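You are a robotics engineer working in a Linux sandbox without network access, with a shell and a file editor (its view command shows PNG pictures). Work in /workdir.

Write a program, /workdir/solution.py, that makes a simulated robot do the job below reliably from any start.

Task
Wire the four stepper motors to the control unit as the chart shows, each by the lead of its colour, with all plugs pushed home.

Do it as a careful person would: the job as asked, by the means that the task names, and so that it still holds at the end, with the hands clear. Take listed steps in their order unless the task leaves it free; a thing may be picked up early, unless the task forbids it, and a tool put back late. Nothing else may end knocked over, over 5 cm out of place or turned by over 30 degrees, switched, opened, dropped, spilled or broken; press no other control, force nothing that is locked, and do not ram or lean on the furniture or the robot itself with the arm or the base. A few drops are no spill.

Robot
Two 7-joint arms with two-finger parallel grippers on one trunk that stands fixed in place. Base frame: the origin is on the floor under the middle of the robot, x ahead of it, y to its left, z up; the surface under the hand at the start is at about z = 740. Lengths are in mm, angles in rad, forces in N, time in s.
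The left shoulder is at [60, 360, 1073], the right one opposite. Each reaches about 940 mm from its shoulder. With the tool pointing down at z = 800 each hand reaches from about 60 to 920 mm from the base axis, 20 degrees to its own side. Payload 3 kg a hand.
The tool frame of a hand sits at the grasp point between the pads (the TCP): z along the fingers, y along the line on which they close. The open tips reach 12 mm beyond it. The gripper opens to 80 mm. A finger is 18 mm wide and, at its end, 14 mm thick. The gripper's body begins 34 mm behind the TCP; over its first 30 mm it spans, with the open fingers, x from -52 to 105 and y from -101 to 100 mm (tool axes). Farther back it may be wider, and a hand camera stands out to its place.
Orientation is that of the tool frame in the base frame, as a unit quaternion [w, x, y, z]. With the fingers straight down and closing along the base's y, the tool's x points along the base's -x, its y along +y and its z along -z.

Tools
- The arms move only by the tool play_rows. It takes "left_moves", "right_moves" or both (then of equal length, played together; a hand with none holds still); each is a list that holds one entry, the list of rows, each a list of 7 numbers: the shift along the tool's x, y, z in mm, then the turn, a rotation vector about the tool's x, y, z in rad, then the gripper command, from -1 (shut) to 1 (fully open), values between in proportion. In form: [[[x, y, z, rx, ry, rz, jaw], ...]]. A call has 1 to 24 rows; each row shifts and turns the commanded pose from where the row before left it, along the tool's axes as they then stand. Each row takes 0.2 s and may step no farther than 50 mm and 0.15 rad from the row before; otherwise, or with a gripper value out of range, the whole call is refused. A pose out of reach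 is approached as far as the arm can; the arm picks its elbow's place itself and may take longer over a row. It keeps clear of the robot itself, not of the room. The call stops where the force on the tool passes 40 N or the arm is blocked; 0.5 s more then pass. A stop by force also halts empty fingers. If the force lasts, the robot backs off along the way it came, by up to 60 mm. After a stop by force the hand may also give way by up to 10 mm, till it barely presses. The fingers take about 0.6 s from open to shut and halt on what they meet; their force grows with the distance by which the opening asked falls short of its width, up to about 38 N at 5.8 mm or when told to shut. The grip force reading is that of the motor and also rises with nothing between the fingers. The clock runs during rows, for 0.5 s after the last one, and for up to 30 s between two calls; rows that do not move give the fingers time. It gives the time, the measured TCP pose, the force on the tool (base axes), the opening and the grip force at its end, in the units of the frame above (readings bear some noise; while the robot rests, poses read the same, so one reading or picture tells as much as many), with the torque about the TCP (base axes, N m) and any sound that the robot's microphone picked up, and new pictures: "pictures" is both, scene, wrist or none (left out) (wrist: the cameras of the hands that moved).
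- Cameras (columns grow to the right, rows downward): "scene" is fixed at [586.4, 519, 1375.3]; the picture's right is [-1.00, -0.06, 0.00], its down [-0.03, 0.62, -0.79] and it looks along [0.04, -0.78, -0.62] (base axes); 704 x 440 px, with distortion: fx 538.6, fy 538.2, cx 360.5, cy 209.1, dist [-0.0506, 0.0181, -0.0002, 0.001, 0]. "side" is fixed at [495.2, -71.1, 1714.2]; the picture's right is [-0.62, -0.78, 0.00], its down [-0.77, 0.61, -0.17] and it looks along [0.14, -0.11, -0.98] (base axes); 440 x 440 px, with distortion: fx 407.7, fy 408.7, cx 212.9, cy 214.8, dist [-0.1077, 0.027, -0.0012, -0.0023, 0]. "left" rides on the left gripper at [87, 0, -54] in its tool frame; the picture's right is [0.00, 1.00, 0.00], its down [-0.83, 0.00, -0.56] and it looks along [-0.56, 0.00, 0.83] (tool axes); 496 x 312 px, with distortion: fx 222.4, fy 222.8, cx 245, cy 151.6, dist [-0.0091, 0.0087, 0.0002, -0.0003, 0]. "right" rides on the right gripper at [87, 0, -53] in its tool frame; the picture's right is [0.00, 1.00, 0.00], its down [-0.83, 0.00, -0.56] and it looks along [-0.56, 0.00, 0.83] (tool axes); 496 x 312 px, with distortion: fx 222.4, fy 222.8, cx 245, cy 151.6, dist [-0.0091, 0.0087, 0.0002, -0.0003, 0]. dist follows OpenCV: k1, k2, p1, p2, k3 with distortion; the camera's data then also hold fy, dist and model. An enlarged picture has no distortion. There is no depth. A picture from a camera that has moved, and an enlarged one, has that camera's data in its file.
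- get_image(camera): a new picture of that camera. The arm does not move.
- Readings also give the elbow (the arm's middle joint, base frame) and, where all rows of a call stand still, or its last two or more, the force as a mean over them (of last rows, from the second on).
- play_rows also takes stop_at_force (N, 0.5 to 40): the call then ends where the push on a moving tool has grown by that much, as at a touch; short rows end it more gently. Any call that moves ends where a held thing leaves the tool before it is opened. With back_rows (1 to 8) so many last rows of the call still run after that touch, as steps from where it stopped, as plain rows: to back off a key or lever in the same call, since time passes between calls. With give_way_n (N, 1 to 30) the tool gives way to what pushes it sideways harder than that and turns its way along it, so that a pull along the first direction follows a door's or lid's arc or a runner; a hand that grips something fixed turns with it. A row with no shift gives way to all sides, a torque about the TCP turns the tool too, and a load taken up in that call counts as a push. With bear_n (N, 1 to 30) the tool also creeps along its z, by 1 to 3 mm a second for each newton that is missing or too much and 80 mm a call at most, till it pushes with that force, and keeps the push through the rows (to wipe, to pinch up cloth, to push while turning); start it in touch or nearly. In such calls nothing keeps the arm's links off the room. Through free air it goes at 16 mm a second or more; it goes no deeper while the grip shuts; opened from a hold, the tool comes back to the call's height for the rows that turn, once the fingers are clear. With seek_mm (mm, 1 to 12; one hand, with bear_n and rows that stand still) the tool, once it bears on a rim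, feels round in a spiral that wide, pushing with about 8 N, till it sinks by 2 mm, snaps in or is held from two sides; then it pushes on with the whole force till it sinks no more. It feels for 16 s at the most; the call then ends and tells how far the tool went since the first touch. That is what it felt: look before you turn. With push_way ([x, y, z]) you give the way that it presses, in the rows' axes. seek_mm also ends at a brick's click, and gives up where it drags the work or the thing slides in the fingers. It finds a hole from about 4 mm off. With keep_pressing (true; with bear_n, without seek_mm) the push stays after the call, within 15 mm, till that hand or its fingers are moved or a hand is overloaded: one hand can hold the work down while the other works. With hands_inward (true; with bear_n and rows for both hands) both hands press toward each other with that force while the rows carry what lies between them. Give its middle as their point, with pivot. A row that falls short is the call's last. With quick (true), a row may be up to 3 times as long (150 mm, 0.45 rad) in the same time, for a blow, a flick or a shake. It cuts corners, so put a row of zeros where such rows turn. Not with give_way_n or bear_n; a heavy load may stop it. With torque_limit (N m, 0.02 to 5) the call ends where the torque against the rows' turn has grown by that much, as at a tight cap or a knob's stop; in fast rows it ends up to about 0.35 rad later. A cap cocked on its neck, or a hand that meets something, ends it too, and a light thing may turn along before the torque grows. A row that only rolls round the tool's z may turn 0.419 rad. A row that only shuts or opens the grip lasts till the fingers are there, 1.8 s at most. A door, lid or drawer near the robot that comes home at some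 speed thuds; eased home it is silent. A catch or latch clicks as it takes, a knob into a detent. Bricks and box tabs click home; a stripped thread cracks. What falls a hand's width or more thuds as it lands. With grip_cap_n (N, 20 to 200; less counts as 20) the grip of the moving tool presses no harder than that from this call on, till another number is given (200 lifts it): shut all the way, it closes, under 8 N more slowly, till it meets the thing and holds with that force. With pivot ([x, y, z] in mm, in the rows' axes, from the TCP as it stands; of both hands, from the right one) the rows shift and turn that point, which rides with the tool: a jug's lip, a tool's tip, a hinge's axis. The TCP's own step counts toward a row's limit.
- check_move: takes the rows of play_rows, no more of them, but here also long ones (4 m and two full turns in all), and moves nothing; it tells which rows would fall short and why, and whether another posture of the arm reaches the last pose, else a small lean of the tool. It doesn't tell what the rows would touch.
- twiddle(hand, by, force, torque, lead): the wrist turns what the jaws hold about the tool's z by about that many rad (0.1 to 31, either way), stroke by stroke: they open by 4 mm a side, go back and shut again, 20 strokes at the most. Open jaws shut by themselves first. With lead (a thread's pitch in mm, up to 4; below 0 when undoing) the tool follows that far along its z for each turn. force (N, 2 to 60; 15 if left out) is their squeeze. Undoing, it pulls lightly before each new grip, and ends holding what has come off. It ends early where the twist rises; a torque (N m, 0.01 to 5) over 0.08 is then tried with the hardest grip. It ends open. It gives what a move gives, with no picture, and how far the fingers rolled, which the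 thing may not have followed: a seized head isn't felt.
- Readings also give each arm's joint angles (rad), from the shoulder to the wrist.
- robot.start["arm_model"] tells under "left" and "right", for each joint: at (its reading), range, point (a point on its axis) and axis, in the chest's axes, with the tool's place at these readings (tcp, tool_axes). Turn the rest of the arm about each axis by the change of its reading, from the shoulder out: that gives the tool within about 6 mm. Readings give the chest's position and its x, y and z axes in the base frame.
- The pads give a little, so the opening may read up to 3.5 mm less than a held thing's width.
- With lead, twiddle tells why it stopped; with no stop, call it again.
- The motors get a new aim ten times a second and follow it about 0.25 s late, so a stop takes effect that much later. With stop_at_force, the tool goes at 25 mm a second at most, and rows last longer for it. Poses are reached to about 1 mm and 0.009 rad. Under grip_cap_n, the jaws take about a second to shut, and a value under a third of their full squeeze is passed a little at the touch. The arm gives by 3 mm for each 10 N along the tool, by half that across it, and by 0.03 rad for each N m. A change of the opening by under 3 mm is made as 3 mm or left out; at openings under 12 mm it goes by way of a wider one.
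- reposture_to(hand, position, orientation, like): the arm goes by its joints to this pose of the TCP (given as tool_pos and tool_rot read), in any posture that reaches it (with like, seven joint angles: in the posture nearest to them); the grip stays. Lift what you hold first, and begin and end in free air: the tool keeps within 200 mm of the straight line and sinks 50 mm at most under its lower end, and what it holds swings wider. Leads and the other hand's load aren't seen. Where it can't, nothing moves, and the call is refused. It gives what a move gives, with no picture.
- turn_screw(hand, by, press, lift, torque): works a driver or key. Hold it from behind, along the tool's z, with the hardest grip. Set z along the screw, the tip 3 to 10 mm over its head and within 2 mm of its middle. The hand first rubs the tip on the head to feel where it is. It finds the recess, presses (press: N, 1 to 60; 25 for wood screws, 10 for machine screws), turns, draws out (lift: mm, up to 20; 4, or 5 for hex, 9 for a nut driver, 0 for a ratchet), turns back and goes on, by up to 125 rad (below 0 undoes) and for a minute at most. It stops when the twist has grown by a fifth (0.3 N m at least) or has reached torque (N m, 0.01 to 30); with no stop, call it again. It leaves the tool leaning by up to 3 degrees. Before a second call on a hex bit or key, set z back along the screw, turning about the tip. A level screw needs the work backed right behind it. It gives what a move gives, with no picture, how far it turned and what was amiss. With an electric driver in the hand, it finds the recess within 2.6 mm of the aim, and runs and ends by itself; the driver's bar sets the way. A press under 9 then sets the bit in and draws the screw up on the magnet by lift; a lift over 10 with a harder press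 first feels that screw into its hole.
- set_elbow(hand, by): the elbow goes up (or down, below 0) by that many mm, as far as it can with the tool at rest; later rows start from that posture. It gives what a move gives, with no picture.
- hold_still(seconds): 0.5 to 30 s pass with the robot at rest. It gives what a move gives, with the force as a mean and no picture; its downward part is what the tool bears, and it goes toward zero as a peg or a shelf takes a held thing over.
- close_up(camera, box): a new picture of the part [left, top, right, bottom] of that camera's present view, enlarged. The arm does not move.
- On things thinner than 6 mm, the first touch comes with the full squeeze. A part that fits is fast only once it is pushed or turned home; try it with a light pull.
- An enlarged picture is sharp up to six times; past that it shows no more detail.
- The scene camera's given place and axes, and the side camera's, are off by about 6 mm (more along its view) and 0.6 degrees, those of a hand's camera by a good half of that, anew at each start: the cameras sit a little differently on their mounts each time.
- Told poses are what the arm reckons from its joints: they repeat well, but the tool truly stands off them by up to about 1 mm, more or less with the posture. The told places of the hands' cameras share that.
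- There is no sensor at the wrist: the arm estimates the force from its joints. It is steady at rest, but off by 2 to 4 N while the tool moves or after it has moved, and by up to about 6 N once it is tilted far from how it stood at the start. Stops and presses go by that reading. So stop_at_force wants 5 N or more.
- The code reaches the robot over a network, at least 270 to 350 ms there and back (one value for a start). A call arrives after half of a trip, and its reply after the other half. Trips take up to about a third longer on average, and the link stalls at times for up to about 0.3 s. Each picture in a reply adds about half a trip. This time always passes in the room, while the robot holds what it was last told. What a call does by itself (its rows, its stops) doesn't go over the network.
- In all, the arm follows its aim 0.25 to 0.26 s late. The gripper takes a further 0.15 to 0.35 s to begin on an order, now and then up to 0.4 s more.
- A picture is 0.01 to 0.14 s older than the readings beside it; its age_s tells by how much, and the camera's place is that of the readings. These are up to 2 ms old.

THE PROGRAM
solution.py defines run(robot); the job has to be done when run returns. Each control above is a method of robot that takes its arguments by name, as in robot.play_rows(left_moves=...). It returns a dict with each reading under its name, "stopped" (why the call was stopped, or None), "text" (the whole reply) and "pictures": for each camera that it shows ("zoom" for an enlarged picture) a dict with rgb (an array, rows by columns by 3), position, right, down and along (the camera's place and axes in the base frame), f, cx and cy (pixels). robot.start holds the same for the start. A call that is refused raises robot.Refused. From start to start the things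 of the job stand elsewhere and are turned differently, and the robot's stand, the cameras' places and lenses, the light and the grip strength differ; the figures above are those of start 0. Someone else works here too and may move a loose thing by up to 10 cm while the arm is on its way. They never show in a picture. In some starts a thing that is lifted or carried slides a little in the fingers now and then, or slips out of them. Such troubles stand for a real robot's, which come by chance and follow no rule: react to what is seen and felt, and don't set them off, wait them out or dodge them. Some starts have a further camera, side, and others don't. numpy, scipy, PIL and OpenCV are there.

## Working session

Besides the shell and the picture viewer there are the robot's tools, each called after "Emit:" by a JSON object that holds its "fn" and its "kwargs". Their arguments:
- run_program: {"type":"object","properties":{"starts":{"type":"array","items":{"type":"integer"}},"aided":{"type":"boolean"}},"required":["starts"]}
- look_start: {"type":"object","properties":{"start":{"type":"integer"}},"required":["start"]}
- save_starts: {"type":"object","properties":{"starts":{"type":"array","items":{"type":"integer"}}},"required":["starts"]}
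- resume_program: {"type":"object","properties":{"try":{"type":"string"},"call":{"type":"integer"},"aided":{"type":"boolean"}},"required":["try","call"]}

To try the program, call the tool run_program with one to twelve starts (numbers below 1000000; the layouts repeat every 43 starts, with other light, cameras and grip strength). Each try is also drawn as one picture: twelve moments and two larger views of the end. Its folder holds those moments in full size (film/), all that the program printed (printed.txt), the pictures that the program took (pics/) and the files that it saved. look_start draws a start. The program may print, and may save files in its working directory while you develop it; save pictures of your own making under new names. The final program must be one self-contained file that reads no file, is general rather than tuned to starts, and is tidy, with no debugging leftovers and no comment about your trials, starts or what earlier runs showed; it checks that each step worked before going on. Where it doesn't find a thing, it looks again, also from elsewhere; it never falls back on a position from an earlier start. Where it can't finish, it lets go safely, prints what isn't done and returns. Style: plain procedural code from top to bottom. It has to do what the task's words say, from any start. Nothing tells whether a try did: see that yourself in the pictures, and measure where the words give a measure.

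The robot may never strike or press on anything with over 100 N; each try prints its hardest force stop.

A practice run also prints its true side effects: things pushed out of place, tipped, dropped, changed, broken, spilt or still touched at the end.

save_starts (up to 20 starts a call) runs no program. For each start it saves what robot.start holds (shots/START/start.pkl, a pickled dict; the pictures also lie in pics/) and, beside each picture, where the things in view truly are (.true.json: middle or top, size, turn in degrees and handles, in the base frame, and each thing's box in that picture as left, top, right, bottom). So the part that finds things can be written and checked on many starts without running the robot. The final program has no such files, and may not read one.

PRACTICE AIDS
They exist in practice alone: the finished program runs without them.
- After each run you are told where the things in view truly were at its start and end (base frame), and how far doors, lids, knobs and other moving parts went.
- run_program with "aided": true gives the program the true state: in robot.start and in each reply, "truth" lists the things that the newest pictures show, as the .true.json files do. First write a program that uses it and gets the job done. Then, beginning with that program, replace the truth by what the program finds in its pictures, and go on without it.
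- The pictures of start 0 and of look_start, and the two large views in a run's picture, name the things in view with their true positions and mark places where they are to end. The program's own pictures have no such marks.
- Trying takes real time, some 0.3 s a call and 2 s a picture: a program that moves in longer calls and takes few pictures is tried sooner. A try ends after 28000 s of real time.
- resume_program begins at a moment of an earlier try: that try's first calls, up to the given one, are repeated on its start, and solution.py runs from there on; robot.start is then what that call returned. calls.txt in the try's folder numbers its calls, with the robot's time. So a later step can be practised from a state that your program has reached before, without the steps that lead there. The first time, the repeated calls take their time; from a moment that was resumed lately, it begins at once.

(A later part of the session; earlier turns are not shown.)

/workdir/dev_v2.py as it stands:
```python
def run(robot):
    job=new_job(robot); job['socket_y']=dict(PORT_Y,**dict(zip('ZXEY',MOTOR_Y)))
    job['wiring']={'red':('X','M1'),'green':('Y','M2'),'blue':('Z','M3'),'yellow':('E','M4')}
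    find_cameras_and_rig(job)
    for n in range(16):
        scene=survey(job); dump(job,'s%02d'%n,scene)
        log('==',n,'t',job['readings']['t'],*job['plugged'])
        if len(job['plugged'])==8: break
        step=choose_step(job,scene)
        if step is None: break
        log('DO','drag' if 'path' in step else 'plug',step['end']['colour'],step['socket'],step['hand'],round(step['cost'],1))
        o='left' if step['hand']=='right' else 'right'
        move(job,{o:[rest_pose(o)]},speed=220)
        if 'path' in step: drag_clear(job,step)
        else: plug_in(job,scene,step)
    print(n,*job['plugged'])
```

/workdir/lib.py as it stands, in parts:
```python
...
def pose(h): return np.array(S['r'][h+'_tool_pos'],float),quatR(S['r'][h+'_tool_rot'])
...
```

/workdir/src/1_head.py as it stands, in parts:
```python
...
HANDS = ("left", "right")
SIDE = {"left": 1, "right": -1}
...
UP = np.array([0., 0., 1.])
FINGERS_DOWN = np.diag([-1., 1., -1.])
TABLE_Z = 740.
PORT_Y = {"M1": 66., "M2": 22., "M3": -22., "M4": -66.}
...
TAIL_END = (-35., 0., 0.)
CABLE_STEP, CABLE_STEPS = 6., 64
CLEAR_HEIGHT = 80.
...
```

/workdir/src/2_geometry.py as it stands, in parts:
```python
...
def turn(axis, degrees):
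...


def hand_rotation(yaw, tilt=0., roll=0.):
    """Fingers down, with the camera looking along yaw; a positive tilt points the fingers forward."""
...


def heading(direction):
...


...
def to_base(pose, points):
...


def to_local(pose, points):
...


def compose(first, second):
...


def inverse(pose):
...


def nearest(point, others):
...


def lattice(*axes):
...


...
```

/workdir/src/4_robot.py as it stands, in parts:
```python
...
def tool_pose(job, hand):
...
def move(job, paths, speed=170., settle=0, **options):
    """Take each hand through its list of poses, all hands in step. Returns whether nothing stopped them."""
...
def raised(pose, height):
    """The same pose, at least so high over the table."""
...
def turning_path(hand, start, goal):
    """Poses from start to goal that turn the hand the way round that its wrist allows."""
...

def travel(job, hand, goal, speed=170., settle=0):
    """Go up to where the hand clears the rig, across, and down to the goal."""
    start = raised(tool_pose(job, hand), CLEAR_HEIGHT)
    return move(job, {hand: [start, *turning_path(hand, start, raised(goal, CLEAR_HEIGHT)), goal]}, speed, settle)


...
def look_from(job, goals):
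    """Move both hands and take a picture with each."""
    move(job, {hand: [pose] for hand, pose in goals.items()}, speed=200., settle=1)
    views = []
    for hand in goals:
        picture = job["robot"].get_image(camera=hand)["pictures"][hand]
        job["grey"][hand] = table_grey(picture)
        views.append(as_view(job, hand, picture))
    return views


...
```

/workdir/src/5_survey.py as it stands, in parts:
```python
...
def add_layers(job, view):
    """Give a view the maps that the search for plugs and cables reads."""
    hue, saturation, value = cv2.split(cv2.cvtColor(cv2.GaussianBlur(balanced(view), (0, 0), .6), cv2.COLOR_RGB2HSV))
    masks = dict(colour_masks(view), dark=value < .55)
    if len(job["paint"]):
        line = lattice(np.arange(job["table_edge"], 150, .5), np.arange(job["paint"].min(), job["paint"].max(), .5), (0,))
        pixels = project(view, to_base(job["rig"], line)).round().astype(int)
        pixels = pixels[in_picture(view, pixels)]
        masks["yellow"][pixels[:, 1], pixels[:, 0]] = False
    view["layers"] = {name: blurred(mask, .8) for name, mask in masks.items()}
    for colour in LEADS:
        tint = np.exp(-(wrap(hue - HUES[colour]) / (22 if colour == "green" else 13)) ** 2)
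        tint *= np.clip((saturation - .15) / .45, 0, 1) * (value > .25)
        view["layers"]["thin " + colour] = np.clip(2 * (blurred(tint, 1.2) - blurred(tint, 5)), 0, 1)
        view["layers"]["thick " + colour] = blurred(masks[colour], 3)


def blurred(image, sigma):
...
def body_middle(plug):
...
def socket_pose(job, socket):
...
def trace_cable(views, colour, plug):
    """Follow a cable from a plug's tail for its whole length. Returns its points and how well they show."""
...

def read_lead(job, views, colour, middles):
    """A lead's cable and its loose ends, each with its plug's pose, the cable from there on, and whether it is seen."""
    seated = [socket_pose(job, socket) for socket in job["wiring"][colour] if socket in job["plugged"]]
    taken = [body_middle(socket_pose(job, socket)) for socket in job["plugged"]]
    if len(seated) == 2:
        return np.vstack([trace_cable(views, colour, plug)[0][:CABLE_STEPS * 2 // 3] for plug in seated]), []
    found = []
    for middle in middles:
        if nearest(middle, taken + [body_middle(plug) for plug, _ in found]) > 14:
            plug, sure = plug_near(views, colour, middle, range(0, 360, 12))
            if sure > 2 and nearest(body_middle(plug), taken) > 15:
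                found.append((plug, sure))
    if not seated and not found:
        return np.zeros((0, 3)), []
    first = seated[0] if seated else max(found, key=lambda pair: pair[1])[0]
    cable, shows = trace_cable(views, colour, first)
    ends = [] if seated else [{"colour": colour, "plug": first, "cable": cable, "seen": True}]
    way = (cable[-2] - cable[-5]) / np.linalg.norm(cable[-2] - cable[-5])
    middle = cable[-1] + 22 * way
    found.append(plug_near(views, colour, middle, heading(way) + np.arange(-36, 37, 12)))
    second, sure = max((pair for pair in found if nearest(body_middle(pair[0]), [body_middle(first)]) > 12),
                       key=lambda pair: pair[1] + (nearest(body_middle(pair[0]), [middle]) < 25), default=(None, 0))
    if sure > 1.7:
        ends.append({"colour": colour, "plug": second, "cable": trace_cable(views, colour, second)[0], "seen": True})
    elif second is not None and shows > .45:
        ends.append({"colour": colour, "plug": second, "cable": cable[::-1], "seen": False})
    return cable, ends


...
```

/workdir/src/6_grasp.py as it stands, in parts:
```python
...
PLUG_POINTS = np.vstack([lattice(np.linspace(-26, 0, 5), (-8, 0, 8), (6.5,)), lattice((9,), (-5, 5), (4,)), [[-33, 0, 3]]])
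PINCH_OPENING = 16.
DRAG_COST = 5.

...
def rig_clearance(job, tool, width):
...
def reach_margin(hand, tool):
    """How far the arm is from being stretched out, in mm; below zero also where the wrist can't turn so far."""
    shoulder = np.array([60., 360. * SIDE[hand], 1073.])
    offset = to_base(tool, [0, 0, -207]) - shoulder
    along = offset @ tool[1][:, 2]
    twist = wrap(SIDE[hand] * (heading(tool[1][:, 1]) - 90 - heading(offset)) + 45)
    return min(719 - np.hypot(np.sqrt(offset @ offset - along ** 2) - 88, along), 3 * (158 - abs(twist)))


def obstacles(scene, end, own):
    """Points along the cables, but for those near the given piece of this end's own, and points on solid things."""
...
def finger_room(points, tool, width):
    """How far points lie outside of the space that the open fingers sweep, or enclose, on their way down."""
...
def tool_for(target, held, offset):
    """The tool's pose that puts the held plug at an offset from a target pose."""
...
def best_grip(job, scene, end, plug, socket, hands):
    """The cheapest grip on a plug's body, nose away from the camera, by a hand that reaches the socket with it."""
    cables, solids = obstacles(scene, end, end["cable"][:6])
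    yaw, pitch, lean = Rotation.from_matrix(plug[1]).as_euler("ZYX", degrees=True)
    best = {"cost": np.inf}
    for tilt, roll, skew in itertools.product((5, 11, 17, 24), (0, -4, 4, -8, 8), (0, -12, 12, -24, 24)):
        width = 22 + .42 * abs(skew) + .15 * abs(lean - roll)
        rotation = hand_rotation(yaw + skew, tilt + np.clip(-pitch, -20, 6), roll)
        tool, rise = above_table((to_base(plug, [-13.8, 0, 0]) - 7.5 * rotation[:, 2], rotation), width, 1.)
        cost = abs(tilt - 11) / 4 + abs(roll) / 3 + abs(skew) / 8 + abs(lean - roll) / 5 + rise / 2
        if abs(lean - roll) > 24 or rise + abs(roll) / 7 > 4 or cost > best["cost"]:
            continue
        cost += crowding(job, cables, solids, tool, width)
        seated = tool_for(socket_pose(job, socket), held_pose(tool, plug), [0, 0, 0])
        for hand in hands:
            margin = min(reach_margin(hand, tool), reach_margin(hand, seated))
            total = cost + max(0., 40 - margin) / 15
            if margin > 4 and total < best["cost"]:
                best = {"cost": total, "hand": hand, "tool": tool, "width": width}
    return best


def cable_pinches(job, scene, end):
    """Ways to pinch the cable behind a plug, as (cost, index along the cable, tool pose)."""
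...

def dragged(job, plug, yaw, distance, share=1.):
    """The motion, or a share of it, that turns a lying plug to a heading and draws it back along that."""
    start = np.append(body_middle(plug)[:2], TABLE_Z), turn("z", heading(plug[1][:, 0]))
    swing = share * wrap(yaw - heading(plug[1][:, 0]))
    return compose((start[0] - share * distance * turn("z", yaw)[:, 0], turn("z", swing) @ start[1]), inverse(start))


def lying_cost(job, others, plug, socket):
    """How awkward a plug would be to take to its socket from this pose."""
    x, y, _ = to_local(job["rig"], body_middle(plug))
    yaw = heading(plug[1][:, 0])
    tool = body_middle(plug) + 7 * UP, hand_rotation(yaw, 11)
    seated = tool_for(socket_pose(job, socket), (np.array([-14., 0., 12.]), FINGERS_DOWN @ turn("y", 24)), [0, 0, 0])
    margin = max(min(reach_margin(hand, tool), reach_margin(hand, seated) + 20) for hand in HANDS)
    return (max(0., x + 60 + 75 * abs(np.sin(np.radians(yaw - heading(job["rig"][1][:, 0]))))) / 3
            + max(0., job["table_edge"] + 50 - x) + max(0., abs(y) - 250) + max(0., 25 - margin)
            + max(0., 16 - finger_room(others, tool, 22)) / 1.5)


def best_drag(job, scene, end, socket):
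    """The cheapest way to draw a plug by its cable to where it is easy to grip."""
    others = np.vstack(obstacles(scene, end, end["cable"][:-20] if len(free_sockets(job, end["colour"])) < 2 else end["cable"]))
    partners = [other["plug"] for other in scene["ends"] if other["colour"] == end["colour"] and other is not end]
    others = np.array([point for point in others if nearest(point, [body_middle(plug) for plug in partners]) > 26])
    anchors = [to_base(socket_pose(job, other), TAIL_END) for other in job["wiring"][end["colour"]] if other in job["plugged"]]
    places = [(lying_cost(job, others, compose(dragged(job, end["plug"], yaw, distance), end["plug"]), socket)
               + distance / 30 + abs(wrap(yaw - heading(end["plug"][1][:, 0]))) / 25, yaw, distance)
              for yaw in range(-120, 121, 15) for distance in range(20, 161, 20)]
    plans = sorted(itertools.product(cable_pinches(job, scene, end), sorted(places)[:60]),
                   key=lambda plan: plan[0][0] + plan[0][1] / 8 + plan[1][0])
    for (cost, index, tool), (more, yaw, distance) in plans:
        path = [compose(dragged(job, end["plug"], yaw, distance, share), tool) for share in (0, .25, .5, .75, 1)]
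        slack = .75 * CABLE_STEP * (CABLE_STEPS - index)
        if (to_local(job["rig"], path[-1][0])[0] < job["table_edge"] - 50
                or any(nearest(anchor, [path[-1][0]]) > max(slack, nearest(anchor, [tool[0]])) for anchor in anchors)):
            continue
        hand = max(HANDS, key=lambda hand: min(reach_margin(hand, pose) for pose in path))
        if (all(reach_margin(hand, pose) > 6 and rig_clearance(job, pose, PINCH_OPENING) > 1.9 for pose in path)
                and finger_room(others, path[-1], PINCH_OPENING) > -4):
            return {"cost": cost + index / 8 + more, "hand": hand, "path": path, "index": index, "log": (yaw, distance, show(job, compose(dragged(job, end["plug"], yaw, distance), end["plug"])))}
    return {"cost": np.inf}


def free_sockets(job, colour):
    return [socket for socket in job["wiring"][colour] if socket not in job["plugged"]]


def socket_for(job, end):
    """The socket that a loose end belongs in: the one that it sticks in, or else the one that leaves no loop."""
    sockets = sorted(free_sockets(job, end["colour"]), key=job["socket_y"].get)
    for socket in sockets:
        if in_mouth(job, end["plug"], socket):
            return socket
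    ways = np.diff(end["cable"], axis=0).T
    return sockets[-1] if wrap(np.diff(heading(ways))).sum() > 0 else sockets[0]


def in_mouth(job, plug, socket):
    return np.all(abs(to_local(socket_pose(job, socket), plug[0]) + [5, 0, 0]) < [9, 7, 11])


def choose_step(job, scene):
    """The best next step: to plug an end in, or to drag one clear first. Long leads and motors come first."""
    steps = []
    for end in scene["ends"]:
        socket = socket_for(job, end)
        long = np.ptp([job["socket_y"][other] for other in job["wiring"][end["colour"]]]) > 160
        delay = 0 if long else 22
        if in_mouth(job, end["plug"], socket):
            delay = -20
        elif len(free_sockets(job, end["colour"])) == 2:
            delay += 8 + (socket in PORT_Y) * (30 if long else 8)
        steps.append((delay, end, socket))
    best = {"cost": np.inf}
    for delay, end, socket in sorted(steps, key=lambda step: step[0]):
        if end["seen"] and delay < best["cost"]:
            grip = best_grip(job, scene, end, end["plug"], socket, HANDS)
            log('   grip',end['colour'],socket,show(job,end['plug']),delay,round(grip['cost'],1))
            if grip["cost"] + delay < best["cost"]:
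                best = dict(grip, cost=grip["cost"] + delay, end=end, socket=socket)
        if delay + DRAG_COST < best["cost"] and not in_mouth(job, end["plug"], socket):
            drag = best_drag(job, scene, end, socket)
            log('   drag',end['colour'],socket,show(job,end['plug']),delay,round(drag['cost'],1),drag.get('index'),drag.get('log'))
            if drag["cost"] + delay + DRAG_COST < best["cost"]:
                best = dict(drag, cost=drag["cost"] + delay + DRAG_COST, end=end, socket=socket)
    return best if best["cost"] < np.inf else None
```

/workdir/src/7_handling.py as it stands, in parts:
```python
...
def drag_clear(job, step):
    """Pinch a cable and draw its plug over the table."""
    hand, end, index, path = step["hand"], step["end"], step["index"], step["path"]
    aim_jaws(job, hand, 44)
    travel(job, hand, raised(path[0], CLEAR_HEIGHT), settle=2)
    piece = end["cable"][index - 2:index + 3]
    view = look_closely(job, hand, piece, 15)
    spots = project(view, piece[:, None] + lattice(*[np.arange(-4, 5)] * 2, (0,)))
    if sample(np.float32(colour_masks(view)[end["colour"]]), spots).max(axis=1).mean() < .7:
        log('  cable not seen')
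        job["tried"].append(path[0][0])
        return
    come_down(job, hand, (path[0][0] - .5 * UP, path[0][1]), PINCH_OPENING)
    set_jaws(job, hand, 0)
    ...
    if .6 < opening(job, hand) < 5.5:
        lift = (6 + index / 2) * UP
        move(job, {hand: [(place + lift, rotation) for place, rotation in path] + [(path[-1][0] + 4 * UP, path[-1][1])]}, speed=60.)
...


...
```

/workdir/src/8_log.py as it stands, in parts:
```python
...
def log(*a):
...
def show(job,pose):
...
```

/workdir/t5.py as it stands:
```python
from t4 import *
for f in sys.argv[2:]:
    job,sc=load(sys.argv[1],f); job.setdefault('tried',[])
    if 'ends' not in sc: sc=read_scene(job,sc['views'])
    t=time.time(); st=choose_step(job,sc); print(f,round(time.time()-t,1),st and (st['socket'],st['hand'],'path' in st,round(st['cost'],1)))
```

View /workdir/tmp/a.png

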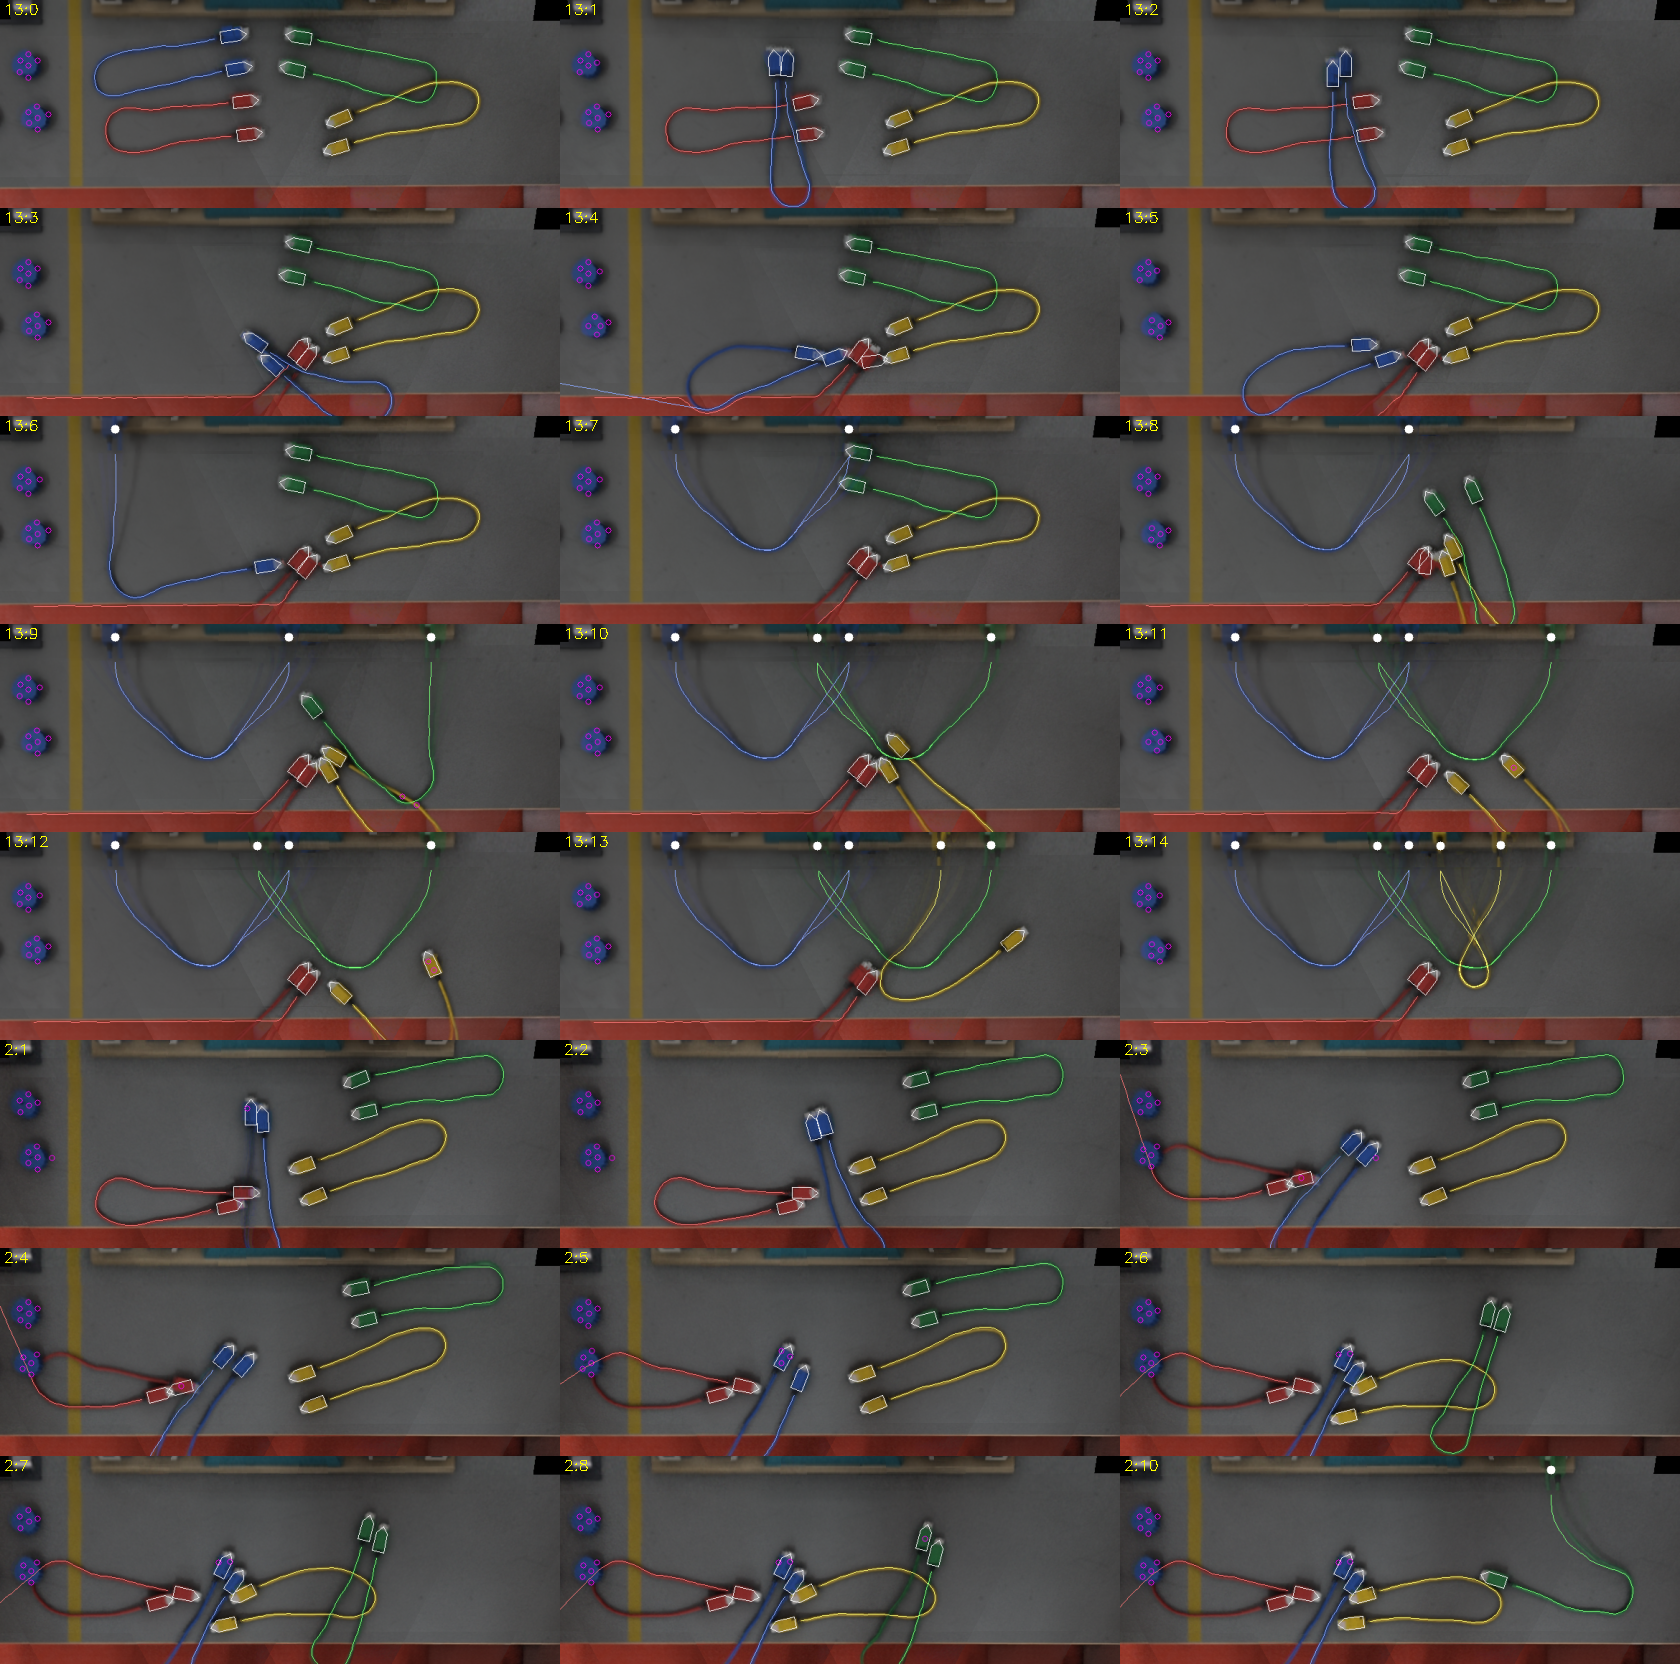

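```bash
cd /workdir
python3 - <<'EOF'
s=open('src/6_grasp.py').read()
s=s.replace("3 * (158 - abs(twist)))","2 * (140 - abs(twist)))")
s=s.replace("itertools.product((5, 11, 17, 24), (0, -4, 4, -8, 8), (0, -12, 12, -24, 24))","itertools.product((11, 5, 0, 17, 24), (0, -4, 4, -8, 8, -12, 12), (0, -12, 12, -22, 22))")
s=s.replace('''width, 1.)
        cost = abs(tilt - 11) / 4 + abs(roll) / 3 + abs(skew) / 8 + abs(lean - roll) / 5 + rise / 2
        if abs(lean - roll) > 24 or rise + abs(roll) / 7 > 4 or cost > best["cost"]:''','''width, .6)
        cost = abs(tilt - 11) / 6 + abs(roll) / 6 + abs(skew) / 8 + abs(lean - roll) / 8 + rise / 2
        if abs(lean - roll) > 24 or rise + abs(roll) / 7 > 7.3 or cost > best["cost"]:''')
s=s.replace('''        for hand in hands:
            margin''','''        if rig_clearance(job, seated, 26) < 1.5:
            continue
        for hand in hands:
            margin''')
a=s.index('def dragged'); b=s.index('def lying_cost')
s=s[:a]+'''def dragged(plug, swing, back, aside, share=1.):
    """The motion, or a share of it, that turns a lying plug, draws it back along its new heading, and aside."""
    start = body_middle(plug), turn("z", heading(plug[1][:, 0]))
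    shift = turn("z", swing) @ start[1] @ [-back * share ** .7, aside * share ** 1.4, 0]
    return compose((start[0] + shift, turn("z", share * swing) @ start[1]), inverse(start))


'''+s[b:]
a=s.index('def lying_cost'); b=s.index('def free_sockets')
s=s[:a]+'''def lying_cost(job, others, plug, socket):
    """How awkward a plug would be to take to its socket from this pose."""
    x, y, _ = to_local(job["rig"], body_middle(plug))
    yaw = heading(plug[1][:, 0])
    tool = np.append(body_middle(plug)[:2], TABLE_Z + 13), hand_rotation(yaw, 11)
    seated = tool_for(socket_pose(job, socket), (np.array([-14., 0., 12.]), FINGERS_DOWN @ turn("y", 24)), [0, 0, 0])
    margin = max(min(reach_margin(hand, tool), reach_margin(hand, seated) + 20) for hand in HANDS)
    return (max(0., x + 65 + 50 * abs(np.sin(np.radians(yaw - heading(job["rig"][1][:, 0]))))) / 3
            + max(0., job["table_edge"] + 45 - x) + max(0., abs(y) - 250) + max(0., 25 - margin)
            + max(0., 14 - finger_room(others, tool, 22)) / 1.5 + abs(y - job["socket_y"][socket]) / 60)


def best_drag(job, scene, end, socket):
    """The cheapest way to draw a plug by its cable to where it is easy to grip.

    Pinched close behind its tail, the plug follows the hand. Pinched farther back, it only trails, and so
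    does the lead's other plug.
    """
    colour = end["colour"]
    partners = [other for other in scene["ends"] if other["colour"] == colour and other is not end]
    others = np.vstack(obstacles(dict(scene, ends=[other for other in scene["ends"] if other["colour"] != colour]),
                                 end, end["cable"] if partners else end["cable"][:-20]))
    partner = np.reshape([to_base(other["plug"], PLUG_POINTS) for other in partners], (-1, 3))
    anchors = [to_base(socket_pose(job, other), TAIL_END) for other in job["wiring"][colour] if other in job["plugged"]]
    pinches = cable_pinches(job, scene, end)
    plans = []
    for close, moves in ((True, lattice(range(-60, 61, 20), range(0, 121, 20), range(-100, 101, 20))),
                         (False, lattice((-32, -16, 0, 16, 32), range(20, 121, 20), (0,)))):
        places = []
        for swing, back, aside in moves:
            motion = dragged(end["plug"], swing, back, aside)
            around = np.vstack([others, partner if close else to_base(motion, partner)])
            places.append((lying_cost(job, around, compose(motion, end["plug"]), socket)
                           + np.hypot(back, aside) / 25 + abs(swing) / 25, swing, back, aside))
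        plans += [(cost + index / 8 + place[0], index, tool, place[1:]) for cost, index, tool in pinches
                  if (index <= 12) == close for place in sorted(places)[:40]]
    best = {"cost": np.inf}
    for cost, index, tool, shifts in sorted(plans, key=lambda plan: plan[0]):
        if cost > best["cost"]:
            break
        path = [compose(dragged(end["plug"], *shifts, share), tool) for share in np.linspace(0, 1, 6)]
        slack = .75 * CABLE_STEP * (CABLE_STEPS - index)
        hand = max(HANDS, key=lambda hand: min(reach_margin(hand, pose) for pose in path))
        cost += sum(max(0., -finger_room(others, (place + DRAG_LIFT * UP, rotation), 4)) / 4 for place, rotation in path[1:])
        if (cost < best["cost"] and to_local(job["rig"], path[-1][0])[0] > job["table_edge"] - 30
                and all(nearest(anchor, [path[-1][0]]) < max(slack, nearest(anchor, [tool[0]])) for anchor in anchors)
                and all(reach_margin(hand, pose) > 6 and rig_clearance(job, pose, 4) > 1.9 for pose in path)):
            best = {"cost": cost, "hand": hand, "path": path, "index": index, "log": (np.int32(shifts).tolist(), show(job, compose(dragged(end["plug"], *shifts), end["plug"])))}
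    return best


'''+s[b:]
s=s.replace("DRAG_COST = 5.","DRAG_COST, DRAG_LIFT = 6., 10.")
a=s.index('    ways = np.diff(end["cable"]'); b=s.index('def in_mouth')
s=s[:a]+'''    for other in scene["ends"]:
        if other["colour"] == end["colour"] and other is not end:
            left = (end["plug"][0] - other["plug"][0]) @ np.cross(UP, end["plug"][1][:, 0] + other["plug"][1][:, 0]) > 0
            return sockets[-1] if left else sockets[0]
    return max(sockets, key=lambda socket: socket not in PORT_Y)


'''+s[b:]
s=s.replace("def socket_for(job, end)","def socket_for(job, scene, end)")
a=s.index('def choose_step')
s=s[:a]+'''def delay_for(job, scene, end, socket):
    """How much sooner other steps should come.

    A long lead spans the table once it is in, and a short one roofs over what lies between its sockets. So
    the short leads go into their motors first, then the long leads are wired, and then the short ones.
    """
    if in_mouth(job, end["plug"], socket):
        return -20.
    long = np.ptp([job["socket_y"][other] for other in job["wiring"][end["colour"]]]) > 160
    if len(free_sockets(job, end["colour"])) == 1:
        delay = 0. if long else 45.
    elif long:
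        delay = 16. if socket in PORT_Y else 12.
    else:
        delay = 50. if socket in PORT_Y else 10.
    places = [to_local(socket_pose(job, socket), body_middle(other["plug"]))
              for other in scene["ends"] if other["colour"] != end["colour"]]
    return delay + (not long) * 20 * any(x > -130 and abs(y) < 26 for x, y, _ in places)


def choose_step(job, scene):
    """The best next step: to plug an end in, or to drag one clear first. None if there is no way on."""
    best = {"cost": np.inf}
    sockets = [socket_for(job, scene, end) for end in scene["ends"]]
    steps = sorted(((delay_for(job, scene, end, socket), end, socket) for end, socket in zip(scene["ends"], sockets)),
                   key=lambda step: step[0])
    for delay, end, socket in steps:
        if end["seen"] and delay < best["cost"]:
            grip = best_grip(job, scene, end, end["plug"], socket, HANDS)
            log('   grip',end['colour'],socket,show(job,end['plug']),delay,round(grip['cost'],1))
            if grip["cost"] + delay < best["cost"]:
                best = dict(grip, cost=grip["cost"] + delay, end=end, socket=socket)
    for delay, end, socket in steps:
        delay += DRAG_COST + 8 * (len(free_sockets(job, end["colour"])) == 2)
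        if delay < best["cost"] and not in_mouth(job, end["plug"], socket):
            drag = best_drag(job, scene, end, socket)
            log('   drag',end['colour'],socket,show(job,end['plug']),delay,round(drag['cost'],1),drag.get('index'),drag.get('log'))
            if drag["cost"] + delay < best["cost"]:
                best = dict(drag, cost=drag["cost"] + delay, end=end, socket=socket)
    return best if best["cost"] < np.inf else None


'''
open('src/6_grasp.py','w').write(s)

s=open('src/7_handling.py').read()
s=s.replace("lift = (6 + index / 2) * UP","lift = DRAG_LIFT * UP")
open('src/7_handling.py','w').write(s)

s=open('src/4_robot.py').read()
s=s.replace('''    return move(job, {hand: [start, *turning_path(hand, start, raised(goal, CLEAR_HEIGHT)), goal]}, speed, settle)
''','''    move(job, {hand: [start, *turning_path(hand, start, raised(goal, CLEAR_HEIGHT))]}, speed)
    raise_elbow(job, hand)
    move(job, {hand: [goal]}, speed / 2, settle)
''').replace('''def travel(''','''def raise_elbow(job, hand):
    """Bring back an elbow that has swung out of the upright plane through shoulder and wrist."""
    across = np.cross(UP, to_base(tool_pose(job, hand), [0, 0, -207]) - SHOULDER[hand])
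    log('  elbow',hand,np.round(job["readings"][hand + "_elbow"]),round(across @ (job["readings"][hand + "_elbow"] - SHOULDER[hand]) / np.linalg.norm(across)))
    if abs(across @ (job["readings"][hand + "_elbow"] - SHOULDER[hand])) > 40 * np.linalg.norm(across):
        job["readings"] = job["robot"].set_elbow(hand=hand, by=200)


def travel(''').replace('''    for hand in goals:
        picture''','''    for hand in goals:
        raise_elbow(job, hand)
        picture''')
open('src/4_robot.py','w').write(s)
s=open('src/1_head.py').read()
s=s.replace('HUES =','SHOULDER = {hand: np.array([60., 360. * SIDE[hand], 1073.]) for hand in HANDS}\nHUES =')
open('src/1_head.py','w').write(s)
s=open('src/6_grasp.py').read()
s=s.replace('''    shoulder = np.array([60., 360. * SIDE[hand], 1073.])
    offset = to_base(tool, [0, 0, -207]) - shoulder''','''    offset = to_base(tool, [0, 0, -207]) - SHOULDER[hand]''')
open('src/6_grasp.py','w').write(s)
s=open('src/5_survey.py').read()
s=s.replace('''np.clip(2 * (blurred(tint, 1.2) - blurred(tint, 5)), 0, 1)''','''np.minimum(1.4 * cv2.morphologyEx(
            blurred(tint, 1.2), cv2.MORPH_TOPHAT, cv2.getStructuringElement(cv2.MORPH_ELLIPSE, (13, 13))), 1)''')
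s=s.replace('''        ends.append({"colour": colour, "plug": second, "cable": trace_cable(views, colour, second)[0], "seen": True})
''','''        ends.append({"colour": colour, "plug": second, "cable": trace_cable(views, colour, second)[0], "seen": True})
        cable = joined(cable, ends[-1]["cable"])
''').replace('''np.vstack([trace_cable(views, colour, plug)[0][:CABLE_STEPS * 2 // 3] for plug in seated]), []''','''joined(*(trace_cable(views, colour, plug)[0] for plug in seated)), []''').replace('''def read_lead''','''def joined(first, second):
    """One cable from the first halves of its traces from either end."""
    return np.vstack([first[:CABLE_STEPS // 2 + 1], second[CABLE_STEPS // 2::-1]])


def read_lead''')
open('src/5_survey.py','w').write(s)
EOF
sed -i 's/for n in range(16)/for n in range(20)/' dev_v2.py; ./build.sh dev_v2.py; python3 t5.py 009 1:0 2:0 13:0 13:1 13:14;  python3 t5.py 008 2:8 8:9 13:7; python3 t4.py 009 -r 13:5 13:8 2:3 2:10
```

```text
built
   grip red X (-149 19 6|-96 0 -1) 10.0 0.1
   grip yellow E (-155 -87 6|94 1 -1) 10.0 0.1
1:0 0.0 ('X', 'left', False, np.float64(10.1))
   grip red X (-155 74 7|-75 -2 -2) 10.0 0.3
2:0 0.0 ('X', 'left', False, np.float64(10.3))
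   grip red X (-120 29 7|-84 0 1) 10.0 0.1
   grip yellow E (-150 -84 6|112 0 -2) 10.0 0.3
13:0 0.0 ('X', 'left', False, np.float64(10.1))
   grip red X (-121 29 7|-77 8 4) 10.0 0.5
   grip yellow E (-150 -84 6|112 1 -1) 10.0 0.2
13:1 0.0 ('E', 'right', False, np.float64(10.2))
   grip red X (-170 -43 6|-40 -0 3) 10.0 40.8
   grip red M1 (-182 -55 6|-37 -1 10) 50.0 36.8
   drag red X (-170 -43 6|-40 -0 3) 24.0 5.6 12 ([0, 20, 40], '(-160 0 6|-40 -0 3)')
13:14 0.6 ('X', 'right', True, np.float64(29.6))
   grip green Y (-12 -101 6|19 1 1) 0.0 9.1
   grip blue Z (-27 -63 6|-60 -1 -0) 0.0 inf
   drag green Y (-12 -101 6|19 1 1) 6.0 18.8 2 ([0, 100, -60], '(-87 -190 6|19 1 1)')
   drag blue Z (-27 -63 6|-60 -1 -0) 6.0 28.8 12 ([0, 120, -100], '(-174 -9 6|-60 -1 -0)')
2:8 0.8 ('Y', 'right', False, np.float64(9.1))
   grip blue Z (-9 65 5|-32 -0 2) 0.0 inf
   grip yellow E (-134 -76 6|68 0 2) 10.0 43.0
   grip yellow M4 (-148 -69 6|60 6 -4) 50.0 45.0
   drag blue Z (-9 65 5|-32 -0 2) 6.0 11.8 6 ([20, 100, 100], '(-84 188 5|-12 -0 2)')
8:9 0.6 ('Z', 'left', True, np.float64(17.8))
   grip blue Z (-11 38 7|2 -4 -0) 0.0 inf
   grip green M2 (-31 -22 6|64 -3 -0) 16.0 inf
   drag blue Z (-11 38 7|2 -4 -0) 6.0 6.8 6 ([0, 80, 40], '(-93 75 7|2 -4 -0)')
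13:7 0.5 ('Z', 'left', True, np.float64(12.8))
13:5 6.8
13:8 4.0
2:3 5.8
2:10 6.1
```

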